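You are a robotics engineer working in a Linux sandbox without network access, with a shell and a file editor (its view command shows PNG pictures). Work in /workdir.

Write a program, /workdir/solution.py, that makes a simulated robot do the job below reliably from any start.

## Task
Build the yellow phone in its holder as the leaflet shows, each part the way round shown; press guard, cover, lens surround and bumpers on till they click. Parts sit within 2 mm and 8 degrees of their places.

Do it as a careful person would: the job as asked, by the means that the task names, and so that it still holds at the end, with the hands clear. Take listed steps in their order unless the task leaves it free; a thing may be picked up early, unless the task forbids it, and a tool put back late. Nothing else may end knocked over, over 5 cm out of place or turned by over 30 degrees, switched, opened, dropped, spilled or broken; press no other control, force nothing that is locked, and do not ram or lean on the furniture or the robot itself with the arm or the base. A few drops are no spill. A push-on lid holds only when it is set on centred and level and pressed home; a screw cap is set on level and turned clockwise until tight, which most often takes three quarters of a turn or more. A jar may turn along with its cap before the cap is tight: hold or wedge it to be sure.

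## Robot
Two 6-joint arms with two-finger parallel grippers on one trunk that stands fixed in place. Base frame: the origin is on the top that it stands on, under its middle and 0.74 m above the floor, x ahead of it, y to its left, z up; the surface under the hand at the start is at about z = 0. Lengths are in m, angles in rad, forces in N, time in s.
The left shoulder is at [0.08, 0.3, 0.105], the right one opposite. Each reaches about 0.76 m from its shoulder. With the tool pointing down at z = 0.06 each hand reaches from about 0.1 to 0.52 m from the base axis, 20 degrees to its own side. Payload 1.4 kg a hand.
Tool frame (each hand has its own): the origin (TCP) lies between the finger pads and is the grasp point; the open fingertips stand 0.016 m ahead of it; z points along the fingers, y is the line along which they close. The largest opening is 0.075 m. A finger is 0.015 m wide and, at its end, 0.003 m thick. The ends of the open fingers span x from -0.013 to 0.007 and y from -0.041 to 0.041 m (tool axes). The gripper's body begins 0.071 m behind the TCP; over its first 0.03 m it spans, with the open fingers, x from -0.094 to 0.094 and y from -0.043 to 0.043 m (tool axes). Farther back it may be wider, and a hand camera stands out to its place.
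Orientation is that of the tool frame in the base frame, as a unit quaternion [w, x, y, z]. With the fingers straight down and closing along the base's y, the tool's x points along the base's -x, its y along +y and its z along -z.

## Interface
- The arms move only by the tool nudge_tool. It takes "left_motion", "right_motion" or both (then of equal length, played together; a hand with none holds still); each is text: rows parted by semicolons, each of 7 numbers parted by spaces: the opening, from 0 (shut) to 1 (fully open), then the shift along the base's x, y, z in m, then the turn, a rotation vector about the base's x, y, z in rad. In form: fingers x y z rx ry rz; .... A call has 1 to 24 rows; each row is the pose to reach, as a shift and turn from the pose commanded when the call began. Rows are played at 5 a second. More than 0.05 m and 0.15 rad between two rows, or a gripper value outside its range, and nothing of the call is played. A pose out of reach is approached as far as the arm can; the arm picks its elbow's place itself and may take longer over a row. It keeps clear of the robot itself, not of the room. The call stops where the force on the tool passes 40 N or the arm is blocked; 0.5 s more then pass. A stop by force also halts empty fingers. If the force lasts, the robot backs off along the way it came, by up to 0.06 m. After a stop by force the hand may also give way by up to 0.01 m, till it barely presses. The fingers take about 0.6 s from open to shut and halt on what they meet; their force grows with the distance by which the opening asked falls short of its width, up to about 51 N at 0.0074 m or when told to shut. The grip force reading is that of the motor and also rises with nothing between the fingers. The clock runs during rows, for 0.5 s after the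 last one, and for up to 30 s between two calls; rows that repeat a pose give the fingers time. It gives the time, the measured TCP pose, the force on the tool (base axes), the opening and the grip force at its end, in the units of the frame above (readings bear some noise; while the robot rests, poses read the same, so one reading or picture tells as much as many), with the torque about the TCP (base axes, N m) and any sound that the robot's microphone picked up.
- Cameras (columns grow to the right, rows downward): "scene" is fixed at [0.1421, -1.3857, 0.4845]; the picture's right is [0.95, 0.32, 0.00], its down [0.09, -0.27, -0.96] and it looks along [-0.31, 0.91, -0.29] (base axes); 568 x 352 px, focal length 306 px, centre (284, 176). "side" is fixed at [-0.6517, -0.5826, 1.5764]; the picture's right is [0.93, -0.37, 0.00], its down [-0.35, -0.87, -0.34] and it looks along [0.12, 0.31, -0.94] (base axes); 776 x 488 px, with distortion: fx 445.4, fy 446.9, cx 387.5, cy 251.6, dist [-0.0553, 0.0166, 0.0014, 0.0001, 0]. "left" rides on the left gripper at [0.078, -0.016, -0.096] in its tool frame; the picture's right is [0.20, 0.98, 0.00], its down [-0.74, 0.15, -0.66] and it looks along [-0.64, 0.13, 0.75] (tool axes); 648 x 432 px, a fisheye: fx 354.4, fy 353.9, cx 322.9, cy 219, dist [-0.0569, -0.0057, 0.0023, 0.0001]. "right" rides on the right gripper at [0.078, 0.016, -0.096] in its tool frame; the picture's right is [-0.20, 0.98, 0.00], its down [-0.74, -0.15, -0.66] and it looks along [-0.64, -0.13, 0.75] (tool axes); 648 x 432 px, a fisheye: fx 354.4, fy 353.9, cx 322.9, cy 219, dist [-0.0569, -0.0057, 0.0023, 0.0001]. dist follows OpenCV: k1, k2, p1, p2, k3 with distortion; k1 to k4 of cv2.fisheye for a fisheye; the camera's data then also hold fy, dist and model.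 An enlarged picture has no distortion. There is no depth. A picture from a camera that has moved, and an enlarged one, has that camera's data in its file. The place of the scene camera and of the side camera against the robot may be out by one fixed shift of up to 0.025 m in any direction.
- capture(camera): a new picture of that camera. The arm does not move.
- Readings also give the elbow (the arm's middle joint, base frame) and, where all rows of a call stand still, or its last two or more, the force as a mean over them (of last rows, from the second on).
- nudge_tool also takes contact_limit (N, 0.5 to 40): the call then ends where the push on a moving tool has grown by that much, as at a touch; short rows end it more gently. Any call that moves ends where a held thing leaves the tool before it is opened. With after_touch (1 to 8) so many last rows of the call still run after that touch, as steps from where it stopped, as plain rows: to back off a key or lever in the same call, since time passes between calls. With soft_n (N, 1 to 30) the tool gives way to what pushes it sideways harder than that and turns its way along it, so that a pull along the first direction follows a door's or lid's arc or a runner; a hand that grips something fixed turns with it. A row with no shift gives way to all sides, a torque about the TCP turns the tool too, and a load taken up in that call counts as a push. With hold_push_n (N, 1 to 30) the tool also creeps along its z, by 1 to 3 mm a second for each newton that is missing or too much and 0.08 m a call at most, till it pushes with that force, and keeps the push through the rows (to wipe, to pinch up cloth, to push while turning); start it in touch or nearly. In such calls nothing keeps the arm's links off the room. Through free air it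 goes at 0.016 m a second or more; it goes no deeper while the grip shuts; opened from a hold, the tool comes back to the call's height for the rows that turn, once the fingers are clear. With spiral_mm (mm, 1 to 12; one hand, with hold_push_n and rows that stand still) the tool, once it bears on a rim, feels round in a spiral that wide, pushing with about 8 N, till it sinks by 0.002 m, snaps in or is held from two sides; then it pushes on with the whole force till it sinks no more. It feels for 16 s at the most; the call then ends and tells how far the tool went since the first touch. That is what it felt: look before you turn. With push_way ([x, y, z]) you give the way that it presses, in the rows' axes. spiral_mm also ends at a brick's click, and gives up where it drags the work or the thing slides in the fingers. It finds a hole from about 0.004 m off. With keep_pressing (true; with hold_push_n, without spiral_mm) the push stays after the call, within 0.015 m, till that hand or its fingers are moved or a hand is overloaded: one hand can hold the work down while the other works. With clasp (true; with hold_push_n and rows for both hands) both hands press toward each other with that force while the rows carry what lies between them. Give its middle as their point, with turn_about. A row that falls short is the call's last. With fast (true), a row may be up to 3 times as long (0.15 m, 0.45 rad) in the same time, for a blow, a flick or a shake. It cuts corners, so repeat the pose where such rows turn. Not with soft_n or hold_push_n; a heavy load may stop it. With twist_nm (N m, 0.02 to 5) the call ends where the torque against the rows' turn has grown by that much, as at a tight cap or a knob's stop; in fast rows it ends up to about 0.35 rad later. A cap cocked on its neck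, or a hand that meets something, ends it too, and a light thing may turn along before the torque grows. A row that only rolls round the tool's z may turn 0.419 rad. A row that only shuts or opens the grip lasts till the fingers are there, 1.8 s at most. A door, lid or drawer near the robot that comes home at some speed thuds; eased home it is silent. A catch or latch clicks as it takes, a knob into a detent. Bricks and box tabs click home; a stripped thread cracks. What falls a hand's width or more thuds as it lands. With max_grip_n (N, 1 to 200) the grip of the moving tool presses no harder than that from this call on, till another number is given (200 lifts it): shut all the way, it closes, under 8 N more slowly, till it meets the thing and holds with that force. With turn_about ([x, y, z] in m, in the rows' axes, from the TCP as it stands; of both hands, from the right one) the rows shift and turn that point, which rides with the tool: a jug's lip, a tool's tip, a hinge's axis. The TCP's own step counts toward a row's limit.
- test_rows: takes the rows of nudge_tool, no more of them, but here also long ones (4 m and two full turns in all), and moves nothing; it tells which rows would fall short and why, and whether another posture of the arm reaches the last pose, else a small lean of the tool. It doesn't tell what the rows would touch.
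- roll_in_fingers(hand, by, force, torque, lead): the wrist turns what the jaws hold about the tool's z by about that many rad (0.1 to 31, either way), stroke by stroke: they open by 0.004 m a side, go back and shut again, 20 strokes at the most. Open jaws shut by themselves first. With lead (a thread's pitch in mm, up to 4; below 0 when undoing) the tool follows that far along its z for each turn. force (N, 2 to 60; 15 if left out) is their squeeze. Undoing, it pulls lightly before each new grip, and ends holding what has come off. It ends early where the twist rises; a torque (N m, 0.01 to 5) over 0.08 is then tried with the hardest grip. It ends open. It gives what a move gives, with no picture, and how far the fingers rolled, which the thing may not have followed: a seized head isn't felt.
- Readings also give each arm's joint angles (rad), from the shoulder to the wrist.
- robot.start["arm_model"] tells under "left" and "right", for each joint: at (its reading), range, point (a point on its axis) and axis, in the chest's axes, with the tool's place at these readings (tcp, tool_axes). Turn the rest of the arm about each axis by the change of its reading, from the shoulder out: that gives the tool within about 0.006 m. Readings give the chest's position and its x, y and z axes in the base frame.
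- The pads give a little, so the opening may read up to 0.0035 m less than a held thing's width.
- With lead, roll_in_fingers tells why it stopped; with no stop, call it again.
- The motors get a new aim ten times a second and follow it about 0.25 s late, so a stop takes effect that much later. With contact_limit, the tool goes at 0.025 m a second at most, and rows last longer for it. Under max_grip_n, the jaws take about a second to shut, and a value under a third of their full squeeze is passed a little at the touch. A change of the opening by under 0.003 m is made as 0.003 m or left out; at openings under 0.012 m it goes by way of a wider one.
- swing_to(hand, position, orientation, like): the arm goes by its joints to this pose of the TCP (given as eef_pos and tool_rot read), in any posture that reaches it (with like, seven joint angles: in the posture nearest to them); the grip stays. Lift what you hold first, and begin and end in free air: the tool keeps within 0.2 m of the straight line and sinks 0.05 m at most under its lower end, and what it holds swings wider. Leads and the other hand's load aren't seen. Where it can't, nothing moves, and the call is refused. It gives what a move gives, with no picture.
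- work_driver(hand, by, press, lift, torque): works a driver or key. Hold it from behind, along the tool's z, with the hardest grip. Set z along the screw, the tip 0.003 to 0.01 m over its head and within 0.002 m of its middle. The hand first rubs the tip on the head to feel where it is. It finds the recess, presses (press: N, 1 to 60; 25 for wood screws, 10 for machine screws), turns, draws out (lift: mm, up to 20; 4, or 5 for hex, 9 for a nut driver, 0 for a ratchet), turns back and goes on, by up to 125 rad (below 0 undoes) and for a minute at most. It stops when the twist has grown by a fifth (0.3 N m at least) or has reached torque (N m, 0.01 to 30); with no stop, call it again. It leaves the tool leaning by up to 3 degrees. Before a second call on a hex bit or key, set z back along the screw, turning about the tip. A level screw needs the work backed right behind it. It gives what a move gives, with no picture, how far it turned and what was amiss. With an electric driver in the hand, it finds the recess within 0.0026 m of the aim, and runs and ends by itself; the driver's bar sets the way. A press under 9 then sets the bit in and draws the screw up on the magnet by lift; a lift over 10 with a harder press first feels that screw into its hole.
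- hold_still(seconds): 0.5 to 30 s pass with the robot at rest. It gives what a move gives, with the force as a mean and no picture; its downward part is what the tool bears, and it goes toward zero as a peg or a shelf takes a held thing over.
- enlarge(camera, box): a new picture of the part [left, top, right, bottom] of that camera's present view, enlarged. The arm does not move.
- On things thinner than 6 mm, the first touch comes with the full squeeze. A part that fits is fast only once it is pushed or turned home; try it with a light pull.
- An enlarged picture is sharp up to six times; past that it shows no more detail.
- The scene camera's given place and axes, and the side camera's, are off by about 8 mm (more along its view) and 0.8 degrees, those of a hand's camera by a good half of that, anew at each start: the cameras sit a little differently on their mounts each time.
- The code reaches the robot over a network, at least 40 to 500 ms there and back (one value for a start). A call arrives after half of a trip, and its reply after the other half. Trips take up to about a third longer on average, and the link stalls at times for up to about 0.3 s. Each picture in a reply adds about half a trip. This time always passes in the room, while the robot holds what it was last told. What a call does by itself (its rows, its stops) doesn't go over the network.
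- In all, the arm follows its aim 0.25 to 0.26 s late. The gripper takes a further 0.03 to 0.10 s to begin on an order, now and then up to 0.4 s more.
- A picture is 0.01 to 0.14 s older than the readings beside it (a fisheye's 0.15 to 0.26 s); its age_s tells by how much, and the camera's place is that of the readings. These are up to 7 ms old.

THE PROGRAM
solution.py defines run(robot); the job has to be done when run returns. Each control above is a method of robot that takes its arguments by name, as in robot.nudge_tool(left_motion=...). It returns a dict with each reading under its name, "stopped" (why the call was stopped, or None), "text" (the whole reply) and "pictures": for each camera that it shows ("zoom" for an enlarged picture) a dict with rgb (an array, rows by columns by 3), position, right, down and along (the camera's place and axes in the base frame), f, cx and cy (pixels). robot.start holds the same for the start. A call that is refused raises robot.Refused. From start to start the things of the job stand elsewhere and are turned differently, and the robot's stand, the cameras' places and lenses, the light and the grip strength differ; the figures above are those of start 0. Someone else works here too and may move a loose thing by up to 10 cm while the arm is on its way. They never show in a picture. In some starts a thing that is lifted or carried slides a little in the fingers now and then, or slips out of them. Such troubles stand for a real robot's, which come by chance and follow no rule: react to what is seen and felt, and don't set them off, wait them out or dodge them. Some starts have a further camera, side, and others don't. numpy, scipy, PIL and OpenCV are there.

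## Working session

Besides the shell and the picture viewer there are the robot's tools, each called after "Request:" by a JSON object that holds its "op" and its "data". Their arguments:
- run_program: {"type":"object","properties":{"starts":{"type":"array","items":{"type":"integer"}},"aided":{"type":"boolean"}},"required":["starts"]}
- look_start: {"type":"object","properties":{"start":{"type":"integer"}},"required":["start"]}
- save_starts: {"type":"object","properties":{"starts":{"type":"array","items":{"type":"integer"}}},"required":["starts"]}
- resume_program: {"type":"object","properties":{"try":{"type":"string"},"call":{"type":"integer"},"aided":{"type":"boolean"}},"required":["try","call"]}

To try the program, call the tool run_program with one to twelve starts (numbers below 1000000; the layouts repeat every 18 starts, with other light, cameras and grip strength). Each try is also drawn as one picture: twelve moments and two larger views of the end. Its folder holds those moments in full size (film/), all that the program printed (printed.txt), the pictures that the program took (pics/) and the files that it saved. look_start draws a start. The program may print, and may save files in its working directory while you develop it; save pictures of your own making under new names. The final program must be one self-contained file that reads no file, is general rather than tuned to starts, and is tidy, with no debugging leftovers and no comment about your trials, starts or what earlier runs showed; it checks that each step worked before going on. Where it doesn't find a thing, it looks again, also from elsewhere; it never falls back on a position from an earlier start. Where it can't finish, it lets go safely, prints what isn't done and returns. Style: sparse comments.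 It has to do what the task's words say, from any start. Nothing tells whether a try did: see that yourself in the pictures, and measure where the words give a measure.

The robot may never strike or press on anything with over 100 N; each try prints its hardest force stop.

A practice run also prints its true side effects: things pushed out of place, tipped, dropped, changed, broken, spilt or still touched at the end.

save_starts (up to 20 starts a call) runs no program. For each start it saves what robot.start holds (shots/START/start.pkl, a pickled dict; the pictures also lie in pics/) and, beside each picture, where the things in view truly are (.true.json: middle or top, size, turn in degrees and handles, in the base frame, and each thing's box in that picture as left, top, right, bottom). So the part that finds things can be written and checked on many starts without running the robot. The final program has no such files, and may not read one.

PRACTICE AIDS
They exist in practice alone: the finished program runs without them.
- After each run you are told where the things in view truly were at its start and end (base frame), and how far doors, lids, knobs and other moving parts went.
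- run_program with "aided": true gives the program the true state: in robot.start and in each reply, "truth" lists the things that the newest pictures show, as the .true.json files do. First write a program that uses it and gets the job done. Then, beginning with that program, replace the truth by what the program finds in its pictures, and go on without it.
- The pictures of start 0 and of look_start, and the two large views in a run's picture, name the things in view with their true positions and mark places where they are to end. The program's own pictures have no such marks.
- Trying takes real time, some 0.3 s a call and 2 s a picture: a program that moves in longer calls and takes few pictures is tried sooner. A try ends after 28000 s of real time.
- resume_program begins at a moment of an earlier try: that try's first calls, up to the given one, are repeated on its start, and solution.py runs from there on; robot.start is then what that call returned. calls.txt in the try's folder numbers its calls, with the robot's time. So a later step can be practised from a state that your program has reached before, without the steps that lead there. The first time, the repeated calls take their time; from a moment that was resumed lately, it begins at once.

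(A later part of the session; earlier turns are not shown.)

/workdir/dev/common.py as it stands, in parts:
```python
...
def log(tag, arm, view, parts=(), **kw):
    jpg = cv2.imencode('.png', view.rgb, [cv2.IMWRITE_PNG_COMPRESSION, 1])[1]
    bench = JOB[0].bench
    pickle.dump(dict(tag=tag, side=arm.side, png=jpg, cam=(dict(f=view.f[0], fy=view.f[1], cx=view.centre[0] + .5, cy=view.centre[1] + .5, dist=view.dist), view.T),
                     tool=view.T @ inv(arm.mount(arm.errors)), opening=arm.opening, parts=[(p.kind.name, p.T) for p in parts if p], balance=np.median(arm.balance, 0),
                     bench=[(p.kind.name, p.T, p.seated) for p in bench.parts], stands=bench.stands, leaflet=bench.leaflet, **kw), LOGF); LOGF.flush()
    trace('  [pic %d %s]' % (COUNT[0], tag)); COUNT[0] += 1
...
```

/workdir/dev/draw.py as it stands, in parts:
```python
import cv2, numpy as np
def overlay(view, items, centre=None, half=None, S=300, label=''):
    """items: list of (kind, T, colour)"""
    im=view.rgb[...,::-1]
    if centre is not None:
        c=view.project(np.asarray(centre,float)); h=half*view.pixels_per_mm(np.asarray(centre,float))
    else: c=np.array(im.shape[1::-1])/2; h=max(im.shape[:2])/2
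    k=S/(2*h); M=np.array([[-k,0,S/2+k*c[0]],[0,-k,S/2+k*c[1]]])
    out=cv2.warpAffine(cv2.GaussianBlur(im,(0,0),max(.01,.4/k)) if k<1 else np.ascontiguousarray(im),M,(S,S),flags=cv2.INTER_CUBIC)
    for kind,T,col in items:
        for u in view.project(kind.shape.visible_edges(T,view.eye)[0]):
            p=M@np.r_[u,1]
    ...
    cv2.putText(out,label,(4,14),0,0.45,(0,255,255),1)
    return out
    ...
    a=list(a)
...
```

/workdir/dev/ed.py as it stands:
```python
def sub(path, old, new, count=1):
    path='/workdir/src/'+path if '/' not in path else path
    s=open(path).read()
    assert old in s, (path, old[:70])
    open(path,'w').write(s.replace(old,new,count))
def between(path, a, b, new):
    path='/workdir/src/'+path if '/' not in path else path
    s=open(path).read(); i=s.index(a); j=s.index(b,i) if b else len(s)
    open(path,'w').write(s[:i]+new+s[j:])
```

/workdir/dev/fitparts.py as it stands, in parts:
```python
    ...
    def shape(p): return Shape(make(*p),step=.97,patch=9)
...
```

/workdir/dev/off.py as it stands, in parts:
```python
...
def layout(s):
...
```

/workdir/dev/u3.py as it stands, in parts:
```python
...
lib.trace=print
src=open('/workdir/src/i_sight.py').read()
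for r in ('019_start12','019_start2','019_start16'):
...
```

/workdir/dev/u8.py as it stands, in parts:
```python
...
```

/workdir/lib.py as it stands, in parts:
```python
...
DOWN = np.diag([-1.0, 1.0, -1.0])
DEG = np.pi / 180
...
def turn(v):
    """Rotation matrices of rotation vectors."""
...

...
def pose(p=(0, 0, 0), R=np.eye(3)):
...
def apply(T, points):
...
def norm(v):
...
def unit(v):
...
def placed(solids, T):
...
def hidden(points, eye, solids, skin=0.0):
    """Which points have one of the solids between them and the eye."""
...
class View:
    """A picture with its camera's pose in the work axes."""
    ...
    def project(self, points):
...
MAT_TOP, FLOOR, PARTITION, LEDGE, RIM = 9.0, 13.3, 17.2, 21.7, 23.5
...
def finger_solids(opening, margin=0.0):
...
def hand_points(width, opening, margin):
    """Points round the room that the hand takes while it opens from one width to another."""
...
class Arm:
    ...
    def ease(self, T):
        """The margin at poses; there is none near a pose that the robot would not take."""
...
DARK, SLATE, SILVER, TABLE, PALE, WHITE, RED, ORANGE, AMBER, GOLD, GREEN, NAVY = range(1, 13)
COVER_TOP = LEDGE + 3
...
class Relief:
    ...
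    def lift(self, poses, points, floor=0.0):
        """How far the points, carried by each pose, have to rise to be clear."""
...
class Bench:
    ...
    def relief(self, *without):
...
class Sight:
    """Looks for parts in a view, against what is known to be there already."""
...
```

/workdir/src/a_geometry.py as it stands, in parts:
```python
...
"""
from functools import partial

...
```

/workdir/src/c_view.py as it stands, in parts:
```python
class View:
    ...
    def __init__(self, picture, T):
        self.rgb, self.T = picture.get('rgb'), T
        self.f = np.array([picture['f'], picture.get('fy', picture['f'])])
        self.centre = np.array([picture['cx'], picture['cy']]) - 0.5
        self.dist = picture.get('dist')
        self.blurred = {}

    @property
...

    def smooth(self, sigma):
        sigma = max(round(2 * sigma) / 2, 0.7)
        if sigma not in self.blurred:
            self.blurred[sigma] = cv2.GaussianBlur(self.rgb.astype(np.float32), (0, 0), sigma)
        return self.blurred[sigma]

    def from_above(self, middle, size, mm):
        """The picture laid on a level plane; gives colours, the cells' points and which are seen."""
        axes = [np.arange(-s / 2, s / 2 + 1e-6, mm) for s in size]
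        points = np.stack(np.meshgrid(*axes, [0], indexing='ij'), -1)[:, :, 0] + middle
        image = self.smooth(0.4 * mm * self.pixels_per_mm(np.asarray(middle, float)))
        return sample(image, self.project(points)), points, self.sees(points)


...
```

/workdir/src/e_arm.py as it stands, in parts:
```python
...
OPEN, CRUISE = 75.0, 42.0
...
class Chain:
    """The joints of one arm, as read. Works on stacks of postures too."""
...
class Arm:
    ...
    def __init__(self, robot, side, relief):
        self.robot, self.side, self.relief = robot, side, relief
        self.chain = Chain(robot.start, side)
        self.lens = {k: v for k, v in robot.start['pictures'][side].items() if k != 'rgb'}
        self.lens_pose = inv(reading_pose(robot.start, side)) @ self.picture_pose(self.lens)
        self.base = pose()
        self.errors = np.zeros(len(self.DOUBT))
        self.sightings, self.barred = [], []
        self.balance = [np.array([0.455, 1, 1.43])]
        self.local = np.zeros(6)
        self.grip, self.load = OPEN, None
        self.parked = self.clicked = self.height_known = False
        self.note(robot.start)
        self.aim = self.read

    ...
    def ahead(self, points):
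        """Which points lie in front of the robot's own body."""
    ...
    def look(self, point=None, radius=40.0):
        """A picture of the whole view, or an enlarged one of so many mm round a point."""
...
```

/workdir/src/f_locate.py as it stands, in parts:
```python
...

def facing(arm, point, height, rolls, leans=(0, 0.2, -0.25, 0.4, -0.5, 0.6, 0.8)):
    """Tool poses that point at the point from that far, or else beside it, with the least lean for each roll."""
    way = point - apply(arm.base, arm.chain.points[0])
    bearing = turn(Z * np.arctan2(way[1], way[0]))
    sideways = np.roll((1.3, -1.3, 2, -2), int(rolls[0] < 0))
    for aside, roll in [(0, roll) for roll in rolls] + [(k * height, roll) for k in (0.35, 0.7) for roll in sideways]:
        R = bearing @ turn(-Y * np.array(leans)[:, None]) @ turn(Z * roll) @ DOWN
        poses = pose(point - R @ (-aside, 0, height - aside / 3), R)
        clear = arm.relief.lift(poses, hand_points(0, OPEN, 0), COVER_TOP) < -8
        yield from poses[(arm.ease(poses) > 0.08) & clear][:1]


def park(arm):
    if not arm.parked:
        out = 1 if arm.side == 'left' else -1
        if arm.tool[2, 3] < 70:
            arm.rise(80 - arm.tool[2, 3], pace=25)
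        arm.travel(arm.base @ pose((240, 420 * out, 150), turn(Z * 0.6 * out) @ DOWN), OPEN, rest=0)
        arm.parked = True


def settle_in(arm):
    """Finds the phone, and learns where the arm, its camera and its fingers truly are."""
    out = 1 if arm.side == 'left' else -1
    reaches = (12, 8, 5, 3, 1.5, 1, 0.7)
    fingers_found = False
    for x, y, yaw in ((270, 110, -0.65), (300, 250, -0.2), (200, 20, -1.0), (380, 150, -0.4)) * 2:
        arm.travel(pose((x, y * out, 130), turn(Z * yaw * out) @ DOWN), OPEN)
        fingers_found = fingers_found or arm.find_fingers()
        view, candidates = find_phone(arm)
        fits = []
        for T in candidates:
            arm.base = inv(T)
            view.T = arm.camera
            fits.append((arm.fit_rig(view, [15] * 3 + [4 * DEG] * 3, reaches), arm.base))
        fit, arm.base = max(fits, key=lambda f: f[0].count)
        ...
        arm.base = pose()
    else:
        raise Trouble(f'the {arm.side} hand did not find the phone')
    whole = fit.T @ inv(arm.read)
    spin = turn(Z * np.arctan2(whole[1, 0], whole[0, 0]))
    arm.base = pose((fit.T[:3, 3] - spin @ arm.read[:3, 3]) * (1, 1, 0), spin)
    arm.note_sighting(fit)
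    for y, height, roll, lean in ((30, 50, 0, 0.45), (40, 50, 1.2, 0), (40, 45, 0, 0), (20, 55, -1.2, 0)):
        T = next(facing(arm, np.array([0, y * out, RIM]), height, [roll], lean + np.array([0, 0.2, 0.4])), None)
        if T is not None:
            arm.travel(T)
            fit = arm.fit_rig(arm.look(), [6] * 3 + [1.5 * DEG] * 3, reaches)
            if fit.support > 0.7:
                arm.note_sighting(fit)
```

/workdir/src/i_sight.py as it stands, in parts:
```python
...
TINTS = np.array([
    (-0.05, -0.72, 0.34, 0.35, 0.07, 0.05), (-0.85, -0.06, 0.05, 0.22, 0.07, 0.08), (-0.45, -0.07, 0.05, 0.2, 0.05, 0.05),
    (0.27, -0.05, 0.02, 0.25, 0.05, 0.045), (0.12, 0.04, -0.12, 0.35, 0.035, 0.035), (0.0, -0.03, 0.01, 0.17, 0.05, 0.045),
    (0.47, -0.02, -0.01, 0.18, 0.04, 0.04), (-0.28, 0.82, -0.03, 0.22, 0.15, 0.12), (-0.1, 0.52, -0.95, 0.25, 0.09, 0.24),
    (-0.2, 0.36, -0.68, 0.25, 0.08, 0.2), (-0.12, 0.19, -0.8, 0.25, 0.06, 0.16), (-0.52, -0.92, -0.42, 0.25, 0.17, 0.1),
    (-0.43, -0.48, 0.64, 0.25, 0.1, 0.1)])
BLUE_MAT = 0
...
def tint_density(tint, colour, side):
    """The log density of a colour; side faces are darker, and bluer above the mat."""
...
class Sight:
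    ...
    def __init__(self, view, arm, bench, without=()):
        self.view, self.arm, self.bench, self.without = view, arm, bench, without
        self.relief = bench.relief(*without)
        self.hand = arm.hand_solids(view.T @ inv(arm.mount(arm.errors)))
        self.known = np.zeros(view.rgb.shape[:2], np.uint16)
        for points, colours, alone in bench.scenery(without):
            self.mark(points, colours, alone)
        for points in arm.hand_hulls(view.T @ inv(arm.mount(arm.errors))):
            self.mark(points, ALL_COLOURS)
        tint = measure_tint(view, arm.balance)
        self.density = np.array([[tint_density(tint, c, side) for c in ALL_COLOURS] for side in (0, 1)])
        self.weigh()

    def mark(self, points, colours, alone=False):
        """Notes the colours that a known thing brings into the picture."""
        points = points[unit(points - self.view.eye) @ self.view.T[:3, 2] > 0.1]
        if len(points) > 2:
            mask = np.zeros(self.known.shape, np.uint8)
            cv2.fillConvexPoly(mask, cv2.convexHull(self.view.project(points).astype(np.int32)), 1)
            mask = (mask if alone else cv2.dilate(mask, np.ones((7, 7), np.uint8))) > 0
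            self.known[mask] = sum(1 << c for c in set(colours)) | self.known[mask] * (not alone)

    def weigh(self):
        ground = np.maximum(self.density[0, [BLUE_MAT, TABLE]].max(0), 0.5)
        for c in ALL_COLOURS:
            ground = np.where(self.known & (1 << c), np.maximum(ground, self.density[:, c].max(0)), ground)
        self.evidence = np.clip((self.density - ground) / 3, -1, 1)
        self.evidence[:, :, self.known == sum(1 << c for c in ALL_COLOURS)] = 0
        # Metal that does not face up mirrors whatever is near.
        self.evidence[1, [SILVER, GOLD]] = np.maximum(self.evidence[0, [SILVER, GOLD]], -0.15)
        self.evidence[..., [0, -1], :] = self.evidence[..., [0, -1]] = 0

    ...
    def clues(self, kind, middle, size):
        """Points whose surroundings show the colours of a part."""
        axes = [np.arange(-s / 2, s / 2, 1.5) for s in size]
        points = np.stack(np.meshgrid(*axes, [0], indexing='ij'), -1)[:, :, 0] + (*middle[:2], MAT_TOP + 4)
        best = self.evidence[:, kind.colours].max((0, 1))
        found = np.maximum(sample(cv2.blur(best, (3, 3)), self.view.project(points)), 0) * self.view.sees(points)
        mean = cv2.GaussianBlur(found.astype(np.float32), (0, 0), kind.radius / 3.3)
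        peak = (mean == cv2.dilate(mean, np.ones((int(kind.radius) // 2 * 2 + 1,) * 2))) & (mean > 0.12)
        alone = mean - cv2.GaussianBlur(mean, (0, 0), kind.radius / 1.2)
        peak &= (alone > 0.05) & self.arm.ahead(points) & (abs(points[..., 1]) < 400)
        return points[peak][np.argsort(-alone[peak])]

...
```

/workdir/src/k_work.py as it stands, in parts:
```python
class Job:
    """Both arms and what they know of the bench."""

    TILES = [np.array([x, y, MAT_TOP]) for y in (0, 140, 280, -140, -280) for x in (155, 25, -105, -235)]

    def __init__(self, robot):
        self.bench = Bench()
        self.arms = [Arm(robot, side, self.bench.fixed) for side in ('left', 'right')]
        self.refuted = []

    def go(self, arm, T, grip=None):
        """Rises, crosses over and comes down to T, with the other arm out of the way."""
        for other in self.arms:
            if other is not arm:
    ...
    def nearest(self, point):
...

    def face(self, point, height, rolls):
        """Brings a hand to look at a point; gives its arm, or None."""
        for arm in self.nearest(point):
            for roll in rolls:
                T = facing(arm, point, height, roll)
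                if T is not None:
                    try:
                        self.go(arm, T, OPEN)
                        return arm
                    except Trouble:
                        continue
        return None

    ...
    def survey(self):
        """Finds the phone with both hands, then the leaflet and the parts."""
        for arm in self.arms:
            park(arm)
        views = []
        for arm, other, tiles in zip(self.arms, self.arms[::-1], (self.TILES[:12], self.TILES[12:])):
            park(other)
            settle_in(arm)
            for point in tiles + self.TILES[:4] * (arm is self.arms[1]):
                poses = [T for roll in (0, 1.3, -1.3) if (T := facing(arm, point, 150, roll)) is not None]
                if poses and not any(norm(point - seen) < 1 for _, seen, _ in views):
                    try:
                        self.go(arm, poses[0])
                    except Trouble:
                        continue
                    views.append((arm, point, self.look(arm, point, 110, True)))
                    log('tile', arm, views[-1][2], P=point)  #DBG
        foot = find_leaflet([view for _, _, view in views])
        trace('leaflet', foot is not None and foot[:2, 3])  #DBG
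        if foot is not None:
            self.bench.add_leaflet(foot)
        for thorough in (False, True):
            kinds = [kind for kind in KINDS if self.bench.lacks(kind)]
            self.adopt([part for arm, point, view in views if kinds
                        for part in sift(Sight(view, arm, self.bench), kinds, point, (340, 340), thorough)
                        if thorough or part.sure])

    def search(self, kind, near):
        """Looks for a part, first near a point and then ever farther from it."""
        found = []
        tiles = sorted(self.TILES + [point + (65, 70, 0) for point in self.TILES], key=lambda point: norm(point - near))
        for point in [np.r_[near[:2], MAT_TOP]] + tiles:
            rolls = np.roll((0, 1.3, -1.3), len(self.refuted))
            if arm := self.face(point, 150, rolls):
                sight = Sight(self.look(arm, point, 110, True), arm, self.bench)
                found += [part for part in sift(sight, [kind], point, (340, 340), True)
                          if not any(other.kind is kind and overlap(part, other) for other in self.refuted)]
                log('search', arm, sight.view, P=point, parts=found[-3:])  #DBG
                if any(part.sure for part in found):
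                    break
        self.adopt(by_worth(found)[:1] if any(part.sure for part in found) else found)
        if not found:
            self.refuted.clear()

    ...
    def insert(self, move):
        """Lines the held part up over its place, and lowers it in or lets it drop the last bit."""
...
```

View /workdir/pics/a.jpg

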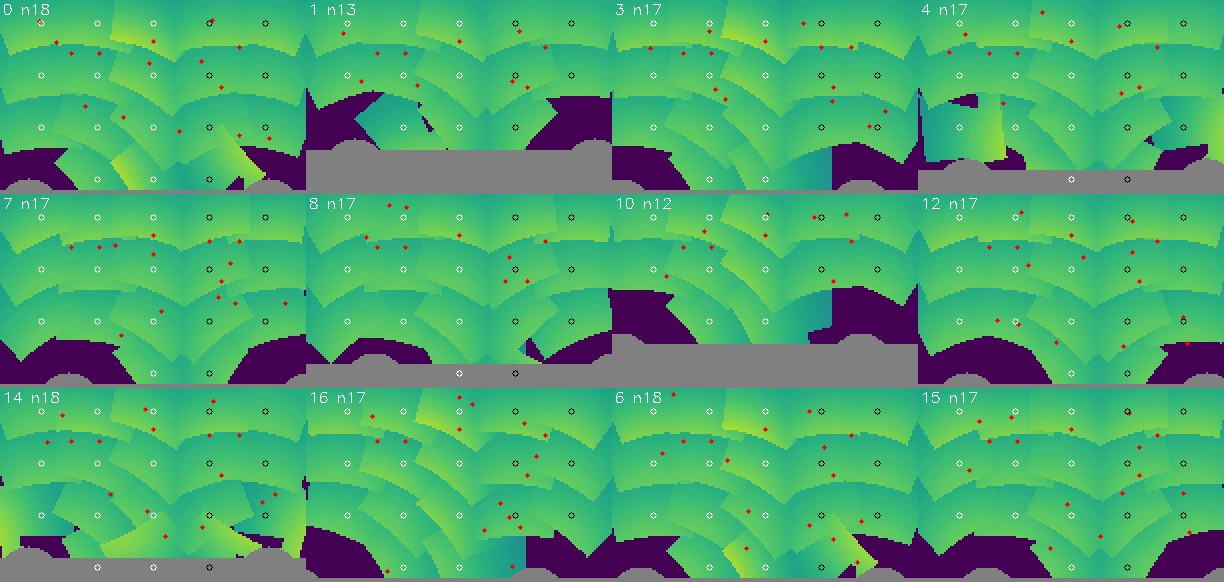

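```bash
cd /workdir && cat > /tmp/o.py <<'EOF'
import sys; sys.path[:0]=['/workdir/dev']
from off import *
bench,arms,F=layout(0); arm=arms[0]; arm.base=pose(); S=arm.chain.points[0]*(1,1,0)
r,a=np.mgrid[80:215:10,-90:91:4].reshape(2,-1); pts=S+np.c_[r*np.cos(a*DEG),r*np.sin(a*DEG),0*r+4]
res=[]
for rad in range(120,380,20):
  for h in (70,100,130,160):
    for roll in (0,1.0,1.3,1.6,1.9):
      for lean in (-.7,-.5,-.3,0,.2):
       for side in (0,-.25,.25):
        T=pose(S+(rad,0,h),turn(X*side)@turn(-Y*lean)@turn(Z*roll)@DOWN); res.append([rad,h,roll,lean,side,T])
m=arm.ease(np.array([x[-1] for x in res])); out=[]
for x,mm in zip(res,m):
    if mm>0.1:
        T=x[-1]; w=View(arm.lens,T@arm.lens_pose); uv=w.project(pts); ray=unit(w.eye-pts)
        ok=(abs(uv-(324,216))<(200,200)).all(1)&(ray[:,2]>0.6)&(norm(pts-w.eye)<310)&~hidden(pts,w.eye,placed(finger_solids(75,4),T))
        o=ok.reshape(14,-1).sum(1)*4
        out.append((np.minimum(o,45).sum(),x[:5],round(mm,2),o.tolist(),pts[ok].mean(0).round()-S.round() if ok.any() else 0))
for o in sorted(out,key=lambda o:-o[0])[:14]: print(o)
print([o for o in sorted(out,key=lambda o:-o[0]) if o[1][4]==0][:5])
print([o for o in sorted(out,key=lambda o:-o[0]) if o[1][2]==0][:3])
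EOF
python3 /tmp/o.py
```

```text
(np.int64(630), [140, 70, 1.0, 0, 0], np.float64(0.11), [104, 104, 100, 104, 88, 80, 68, 68, 60, 64, 68, 68, 64, 60], array([118.,  34.,   4.]))
(np.int64(630), [140, 70, 1.3, 0, 0], np.float64(0.11), [140, 116, 76, 68, 64, 64, 68, 72, 72, 76, 76, 68, 56, 48], array([119.,  29.,   4.]))
(np.int64(630), [140, 100, 1.0, 0, 0], np.float64(0.11), [108, 108, 112, 112, 112, 96, 84, 76, 64, 68, 68, 68, 72, 72], array([114.,  42.,   4.]))
(np.int64(630), [140, 100, 1.0, 0, -0.25], np.float64(0.11), [120, 116, 116, 100, 76, 68, 60, 64, 64, 64, 68, 68, 68, 56], array([120.,  18.,   4.]))
(np.int64(630), [140, 100, 1.0, 0, 0.25], np.float64(0.11), [100, 100, 104, 104, 104, 96, 88, 84, 80, 68, 68, 68, 68, 64], array([110.,  57.,   4.]))
(np.int64(630), [140, 100, 1.3, 0, 0], np.float64(0.11), [136, 128, 104, 88, 68, 68, 68, 72, 76, 76, 76, 68, 64, 56], array([116.,  37.,   4.]))
(np.int64(630), [140, 100, 1.3, 0, 0.25], np.float64(0.11), [116, 112, 108, 100, 92, 72, 68, 68, 72, 68, 64, 60, 56, 56], array([112.,  52.,   4.]))
(np.int64(630), [160, 70, 1.0, -0.3, 0], np.float64(0.15), [120, 116, 116, 112, 96, 84, 72, 64, 64, 64, 68, 68, 60, 60], array([113.,  38.,   4.]))
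(np.int64(630), [160, 70, 1.0, 0, 0], np.float64(0.21), [84, 88, 88, 88, 88, 88, 72, 64, 52, 52, 56, 56, 60, 64], array([122.,  34.,   4.]))
(np.int64(630), [160, 70, 1.0, 0, 0.25], np.float64(0.21), [84, 84, 80, 76, 72, 68, 64, 56, 52, 56, 52, 56, 52, 48], array([125.,  32.,   4.]))
(np.int64(630), [160, 70, 1.3, 0, 0], np.float64(0.21), [136, 128, 124, 64, 52, 52, 56, 60, 64, 64, 68, 72, 64, 60], array([119.,  27.,   4.]))
(np.int64(630), [160, 70, 1.3, 0.2, -0.25], np.float64(0.15), [84, 80, 76, 60, 48, 48, 52, 56, 64, 60, 56, 56, 48, 48], array([132.,  -4.,   4.]))
(np.int64(630), [160, 70, 1.6, 0.2, 0], np.float64(0.15), [60, 56, 52, 52, 60, 80, 80, 80, 72, 64, 64, 60, 56, 52], array([134.,  12.,   4.]))
(np.int64(630), [160, 70, 1.6, 0.2, -0.25], np.float64(0.15), [56, 52, 48, 52, 68, 92, 92, 72, 68, 60, 56, 52, 48, 48], array([133., -14.,   4.]))
[(np.int64(630), [140, 70, 1.0, 0, 0], np.float64(0.11), [104, 104, 100, 104, 88, 80, 68, 68, 60, 64, 68, 68, 64, 60], array([118.,  34.,   4.])), (np.int64(630), [140, 70, 1.3, 0, 0], np.float64(0.11), [140, 116, 76, 68, 64, 64, 68, 72, 72, 76, 76, 68, 56, 48], array([119.,  29.,   4.])), (np.int64(630), [140, 100, 1.0, 0, 0], np.float64(0.11), [108, 108, 112, 112, 112, 96, 84, 76, 64, 68, 68, 68, 72, 72], array([114.,  42.,   4.])), (np.int64(630), [140, 100, 1.3, 0, 0], np.float64(0.11), [136, 128, 104, 88, 68, 68, 68, 72, 76, 76, 76, 68, 64, 56], array([116.,  37.,   4.])), (np.int64(630), [160, 70, 1.0, -0.3, 0], np.float64(0.15), [120, 116, 116, 112, 96, 84, 72, 64, 64, 64, 68, 68, 60, 60], array([113.,  38.,   4.]))]
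[(np.int64(625), [160, 70, 0, -0.3, -0.25], np.float64(0.15), [40, 72, 92, 88, 92, 92, 96, 92, 96, 96, 88, 88, 72, 60], array([128., -13.,   4.])), (np.int64(601), [160, 70, 0, -0.3, 0], np.float64(0.15), [16, 64, 84, 96, 112, 108, 108, 108, 104, 100, 80, 72, 60, 56], array([127.,  15.,   4.])), (np.int64(585), [160, 70, 0, -0.3, 0.25], np.float64(0.15), [0, 48, 76, 92, 104, 116, 120, 120, 116, 100, 96, 88, 72, 60], array([122.,  45.,   4.]))]
```

```bash
cd /workdir && cat > /tmp/e.py <<'EOF'
import sys; sys.path.insert(0,'/workdir/dev')
from ed import *
between('f_locate.py',"def facing(","def park(",'''def facing(arm, point, height, rolls, leans=(0, 0.2, -0.25, 0.4, -0.5, 0.6, 0.8)):
    """Tool poses that point at the point from that far, or else from nearer, with the least lean for each roll."""
    way = point - apply(arm.base, arm.chain.points[0])
    bearing = turn(Z * np.arctan2(way[1], way[0]))
    for distance in (height, 100, 70)[:3 if height > 100 else 1]:
        for roll in rolls:
            R = bearing @ turn(-Y * np.array(leans)[:, None]) @ turn(Z * roll) @ DOWN
            poses = pose(point - R[:, :, 2] * distance, R)
            clear = arm.relief.lift(poses, hand_points(0, OPEN, 0), COVER_TOP) < -8
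            yield from poses[(arm.ease(poses) > 0.08) & clear][:1]


def tiles(arm):
    """Points for views that together show an arm's side of the bench, and the table round its shoulder."""
    grid = [np.array([x, y * arm.out, MAT_TOP]) for y in (0, 140, 280) for x in (155, 25, -105, -235)]
    shoulder = apply(arm.base, arm.chain.points[0]) * (1, 1, 0) + MAT_TOP * Z
    ring = [shoulder + turn(Z * bearing * arm.out) @ arm.base[:3, 0] * 150 for bearing in (0.8, -0.1, -1)]
    return [point for point in grid if arm.ahead(point) and norm(point - shoulder) > 190] + ring


''')
sub('f_locate.py',"""        out = 1 if arm.side == 'left' else -1
        if arm.tool""","""        if arm.tool""")
sub('f_locate.py',"(240, 420 * out, 150), turn(Z * 0.6 * out)","(240, 420 * arm.out, 150), turn(Z * 0.6 * arm.out)")
sub('f_locate.py',"""    out = 1 if arm.side == 'left' else -1
    reaches""","""    reaches""")
sub('f_locate.py',"pose((x, y * out, 130), turn(Z * yaw * out)","pose((x, y * arm.out, 130), turn(Z * yaw * arm.out)")
sub('f_locate.py',"np.array([0, y * out, RIM])","np.array([0, y * arm.out, RIM])")
sub('e_arm.py',"""        self.chain = Chain(robot.start, side)
""","""        self.out = 1 if side == 'left' else -1
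        self.chain = Chain(robot.start, side)
""")
sub('k_work.py',"""    TILES = [np.array([x, y, MAT_TOP]) for y in (0, 140, 280, -140, -280) for x in (155, 25, -105, -235)]

""","")
sub('k_work.py',"""            for roll in rolls:
                T = facing(arm, point, height, roll)
                if T is not None:
                    try:
                        self.go(arm, T, OPEN)
                        return arm
                    except Trouble:
                        continue
""","""            for T in facing(arm, point, height, rolls):
                try:
                    self.go(arm, T, OPEN)
                    return arm
                except Trouble:
                    continue
""")
sub('k_work.py',"""    def face(self, point, height, rolls):
        \"\"\"Brings a hand to look at a point; gives its arm, or None.\"\"\"
        for arm in self.nearest(point):""","""    def face(self, point, height, rolls, arms=None):
        \"\"\"Brings a hand to look at a point; gives its arm, or None.\"\"\"
        for arm in arms or self.nearest(point):""")
between('k_work.py',"        for arm, other, tiles in zip(","        foot = find_leaflet","""        for arm, other in zip(self.arms, self.arms[::-1]):
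            park(other)
            settle_in(arm)
            for point in tiles(arm):
                if not any(norm(point - seen) < 1 for _, seen, _ in views) and self.face(point, 150, (0, 1.3, -1.3), [arm]):
                    views.append((arm, point, self.look(arm, point, 110, True)))
                    log('tile', arm, views[-1][2], P=point)  #DBG
""")
sub('k_work.py',"""        tiles = sorted(self.TILES + [point + (65, 70, 0) for point in self.TILES], key=lambda point: norm(point - near))
        for point in [np.r_[near[:2], MAT_TOP]] + tiles:
""","""        points = np.unique(tiles(self.arms[0]) + tiles(self.arms[1]), axis=0) + (30, 50, 0) * (np.array(len(self.refuted) % 3) - 1)
        for point in [np.r_[near[:2], MAT_TOP]] + sorted(points, key=lambda point: norm(point - near)):
""")
EOF
python3 /tmp/e.py; ./build.sh dev/common.py; cat > /tmp/pt.py <<'EOF'
def plan_tiles(arms):
    seen=[]
    for arm in arms:
        for point in tiles(arm):
            T=next(facing(arm,point,150,(0,1.3,-1.3)),None)
            if T is not None and not any(norm(point-q)<1 for q in seen):
                seen.append(point); yield arm,point,T
EOF
python3 dev/u9.py 0 1 3 4 7 8 10 12 14 16 6 15
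```

```text
2063 solution.py
```

View /workdir/pics/a.jpg

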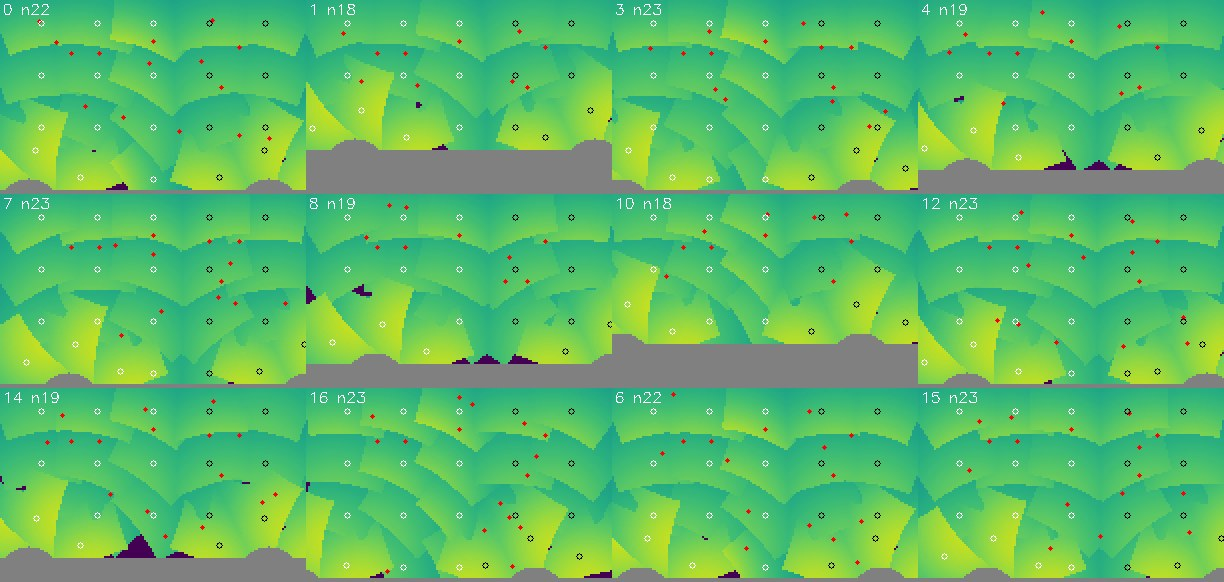

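```bash
cd /workdir && cat > /tmp/e.py <<'EOF'
import sys; sys.path.insert(0,'/workdir/dev')
from ed import *
sub('f_locate.py',"""    return [point for point in grid if arm.ahead(point) and norm(point - shoulder) > 190] + ring
""","""    return [point for point in grid if arm.ahead(point - 70 * X) and norm(point - shoulder) > 190] + ring + [
        apply(arm.base, (150, 60 * arm.out, MAT_TOP))]
""")
sub('a_geometry.py',"from functools import partial","from functools import lru_cache, partial")
sub('c_view.py',"        self.blurred = {}\n","")
between('c_view.py',"    def smooth(self","    def from_above","""    def smooth(self, sigma):
        return self.blurred(max(round(2 * sigma) / 2, 0.7))

    @lru_cache(8)
    def blurred(self, sigma):
        return cv2.GaussianBlur(self.rgb.astype(np.float32), (0, 0), sigma)

""")
between('i_sight.py',"        self.density = np.array(","    def mark(","""        self.density = np.empty((2, len(TINTS), *self.known.shape), np.float16)
        for side, colour in np.ndindex(self.density.shape[:2]):
            self.density[side, colour] = tint_density(tint, colour, side)
        self.weigh()

""")
sub('i_sight.py',"""        self.evidence = np.clip((self.density - ground) / 3, -1, 1)
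""","""        self.evidence = np.empty_like(self.density)
        for side, colour in np.ndindex(self.density.shape[:2]):
            self.evidence[side, colour] = np.clip((self.density[side, colour] - ground) / 3, -1, 1)
""")
sub('i_sight.py',"np.maximum(self.density[0, [BLUE_MAT, TABLE]].max(0), 0.5)","np.maximum(self.density[0, [BLUE_MAT, TABLE]].astype(np.float32).max(0), 0.5)")
sub('i_sight.py',"np.maximum(ground, self.density[:, c].max(0))","np.maximum(ground, self.density[:, c].astype(np.float32).max(0))")
sub('i_sight.py',"best = self.evidence[:, kind.colours].max((0, 1))","best = self.evidence[:, kind.colours].astype(np.float32).max((0, 1))")
EOF
python3 /tmp/e.py; ./build.sh dev/common.py; python3 dev/u8.py 021_start14; sed -i 's/^def plan_tiles/def plan_tiles/' /tmp/pt.py; python3 dev/u9.py 14 16 1 12 >/dev/null; python3 dev/u1.py 021_start16:58,59,60 021_start3:75
```

```text
2068 solution.py
   021_start14 True loudspe [ 178.5 -148.3    8.8] t32 y104 w356 sh0.55 su0.72 off 2
   021_start14 True bumper [  79.5 -388.6    5.2] t90 y60 w47 sh0.39 su0.32 off 99
021_start14 15 29s 310 MB
021_start16 58 large c [173.9 -32.1  10.1] t53 y58 w335 sh0.48 su0.91 | large c [174.5 -32.    9.6] t53 y58 w332 sh0.49 su0.90 | large c [173.4 -32.1  10.5] t53 y59 w318 sh0.40 su0.79 | large c [164.9 -33.2  18.2] t52 y-47 w150 sh0.34 su0.56 1.2s
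021_start16 59 large c [174.  -32.5  10.7] t53 y58 w233 sh0.29 su0.67 | large c [174.4 -31.7   9.4] t51 y58 w233 sh0.28 su0.68 | large c [172.9 -32.1   9.4] t129 y57 w179 sh0.29 su0.63 | large c [174.5 -32.4   9.9] t50 y53 w147 sh0.28 su0.56 1.1s
021_start16 60 large c [174.4 -32.1   9.6] t52 y123 w230 sh0.40 su0.66 | large c [174.  -31.7  10.7] t52 y60 w205 sh0.40 su0.62 | large c [174.9 -32.7   8.6] t51 y56 w194 sh0.39 su0.60 | large c [171.7 -28.3  13.8] t60 y120 w130 sh0.46 su0.50 1.2s
021_start3 75 selfie  [131.5 140.9  13.9] t90 y91 w239 sh0.36 su0.90 | selfie  [131.  140.9  13.9] t90 y91 w232 sh0.19 su0.77 | selfie  [131.5 140.9  14. ] t90 y91 w226 sh0.36 su0.88 | selfie  [130.9 140.9  14. ] t90 y91 w199 sh0.19 su0.72 0.2s
```

View /workdir/pics/a.jpg

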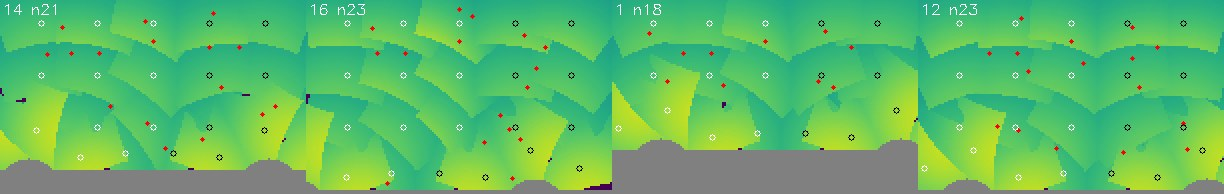

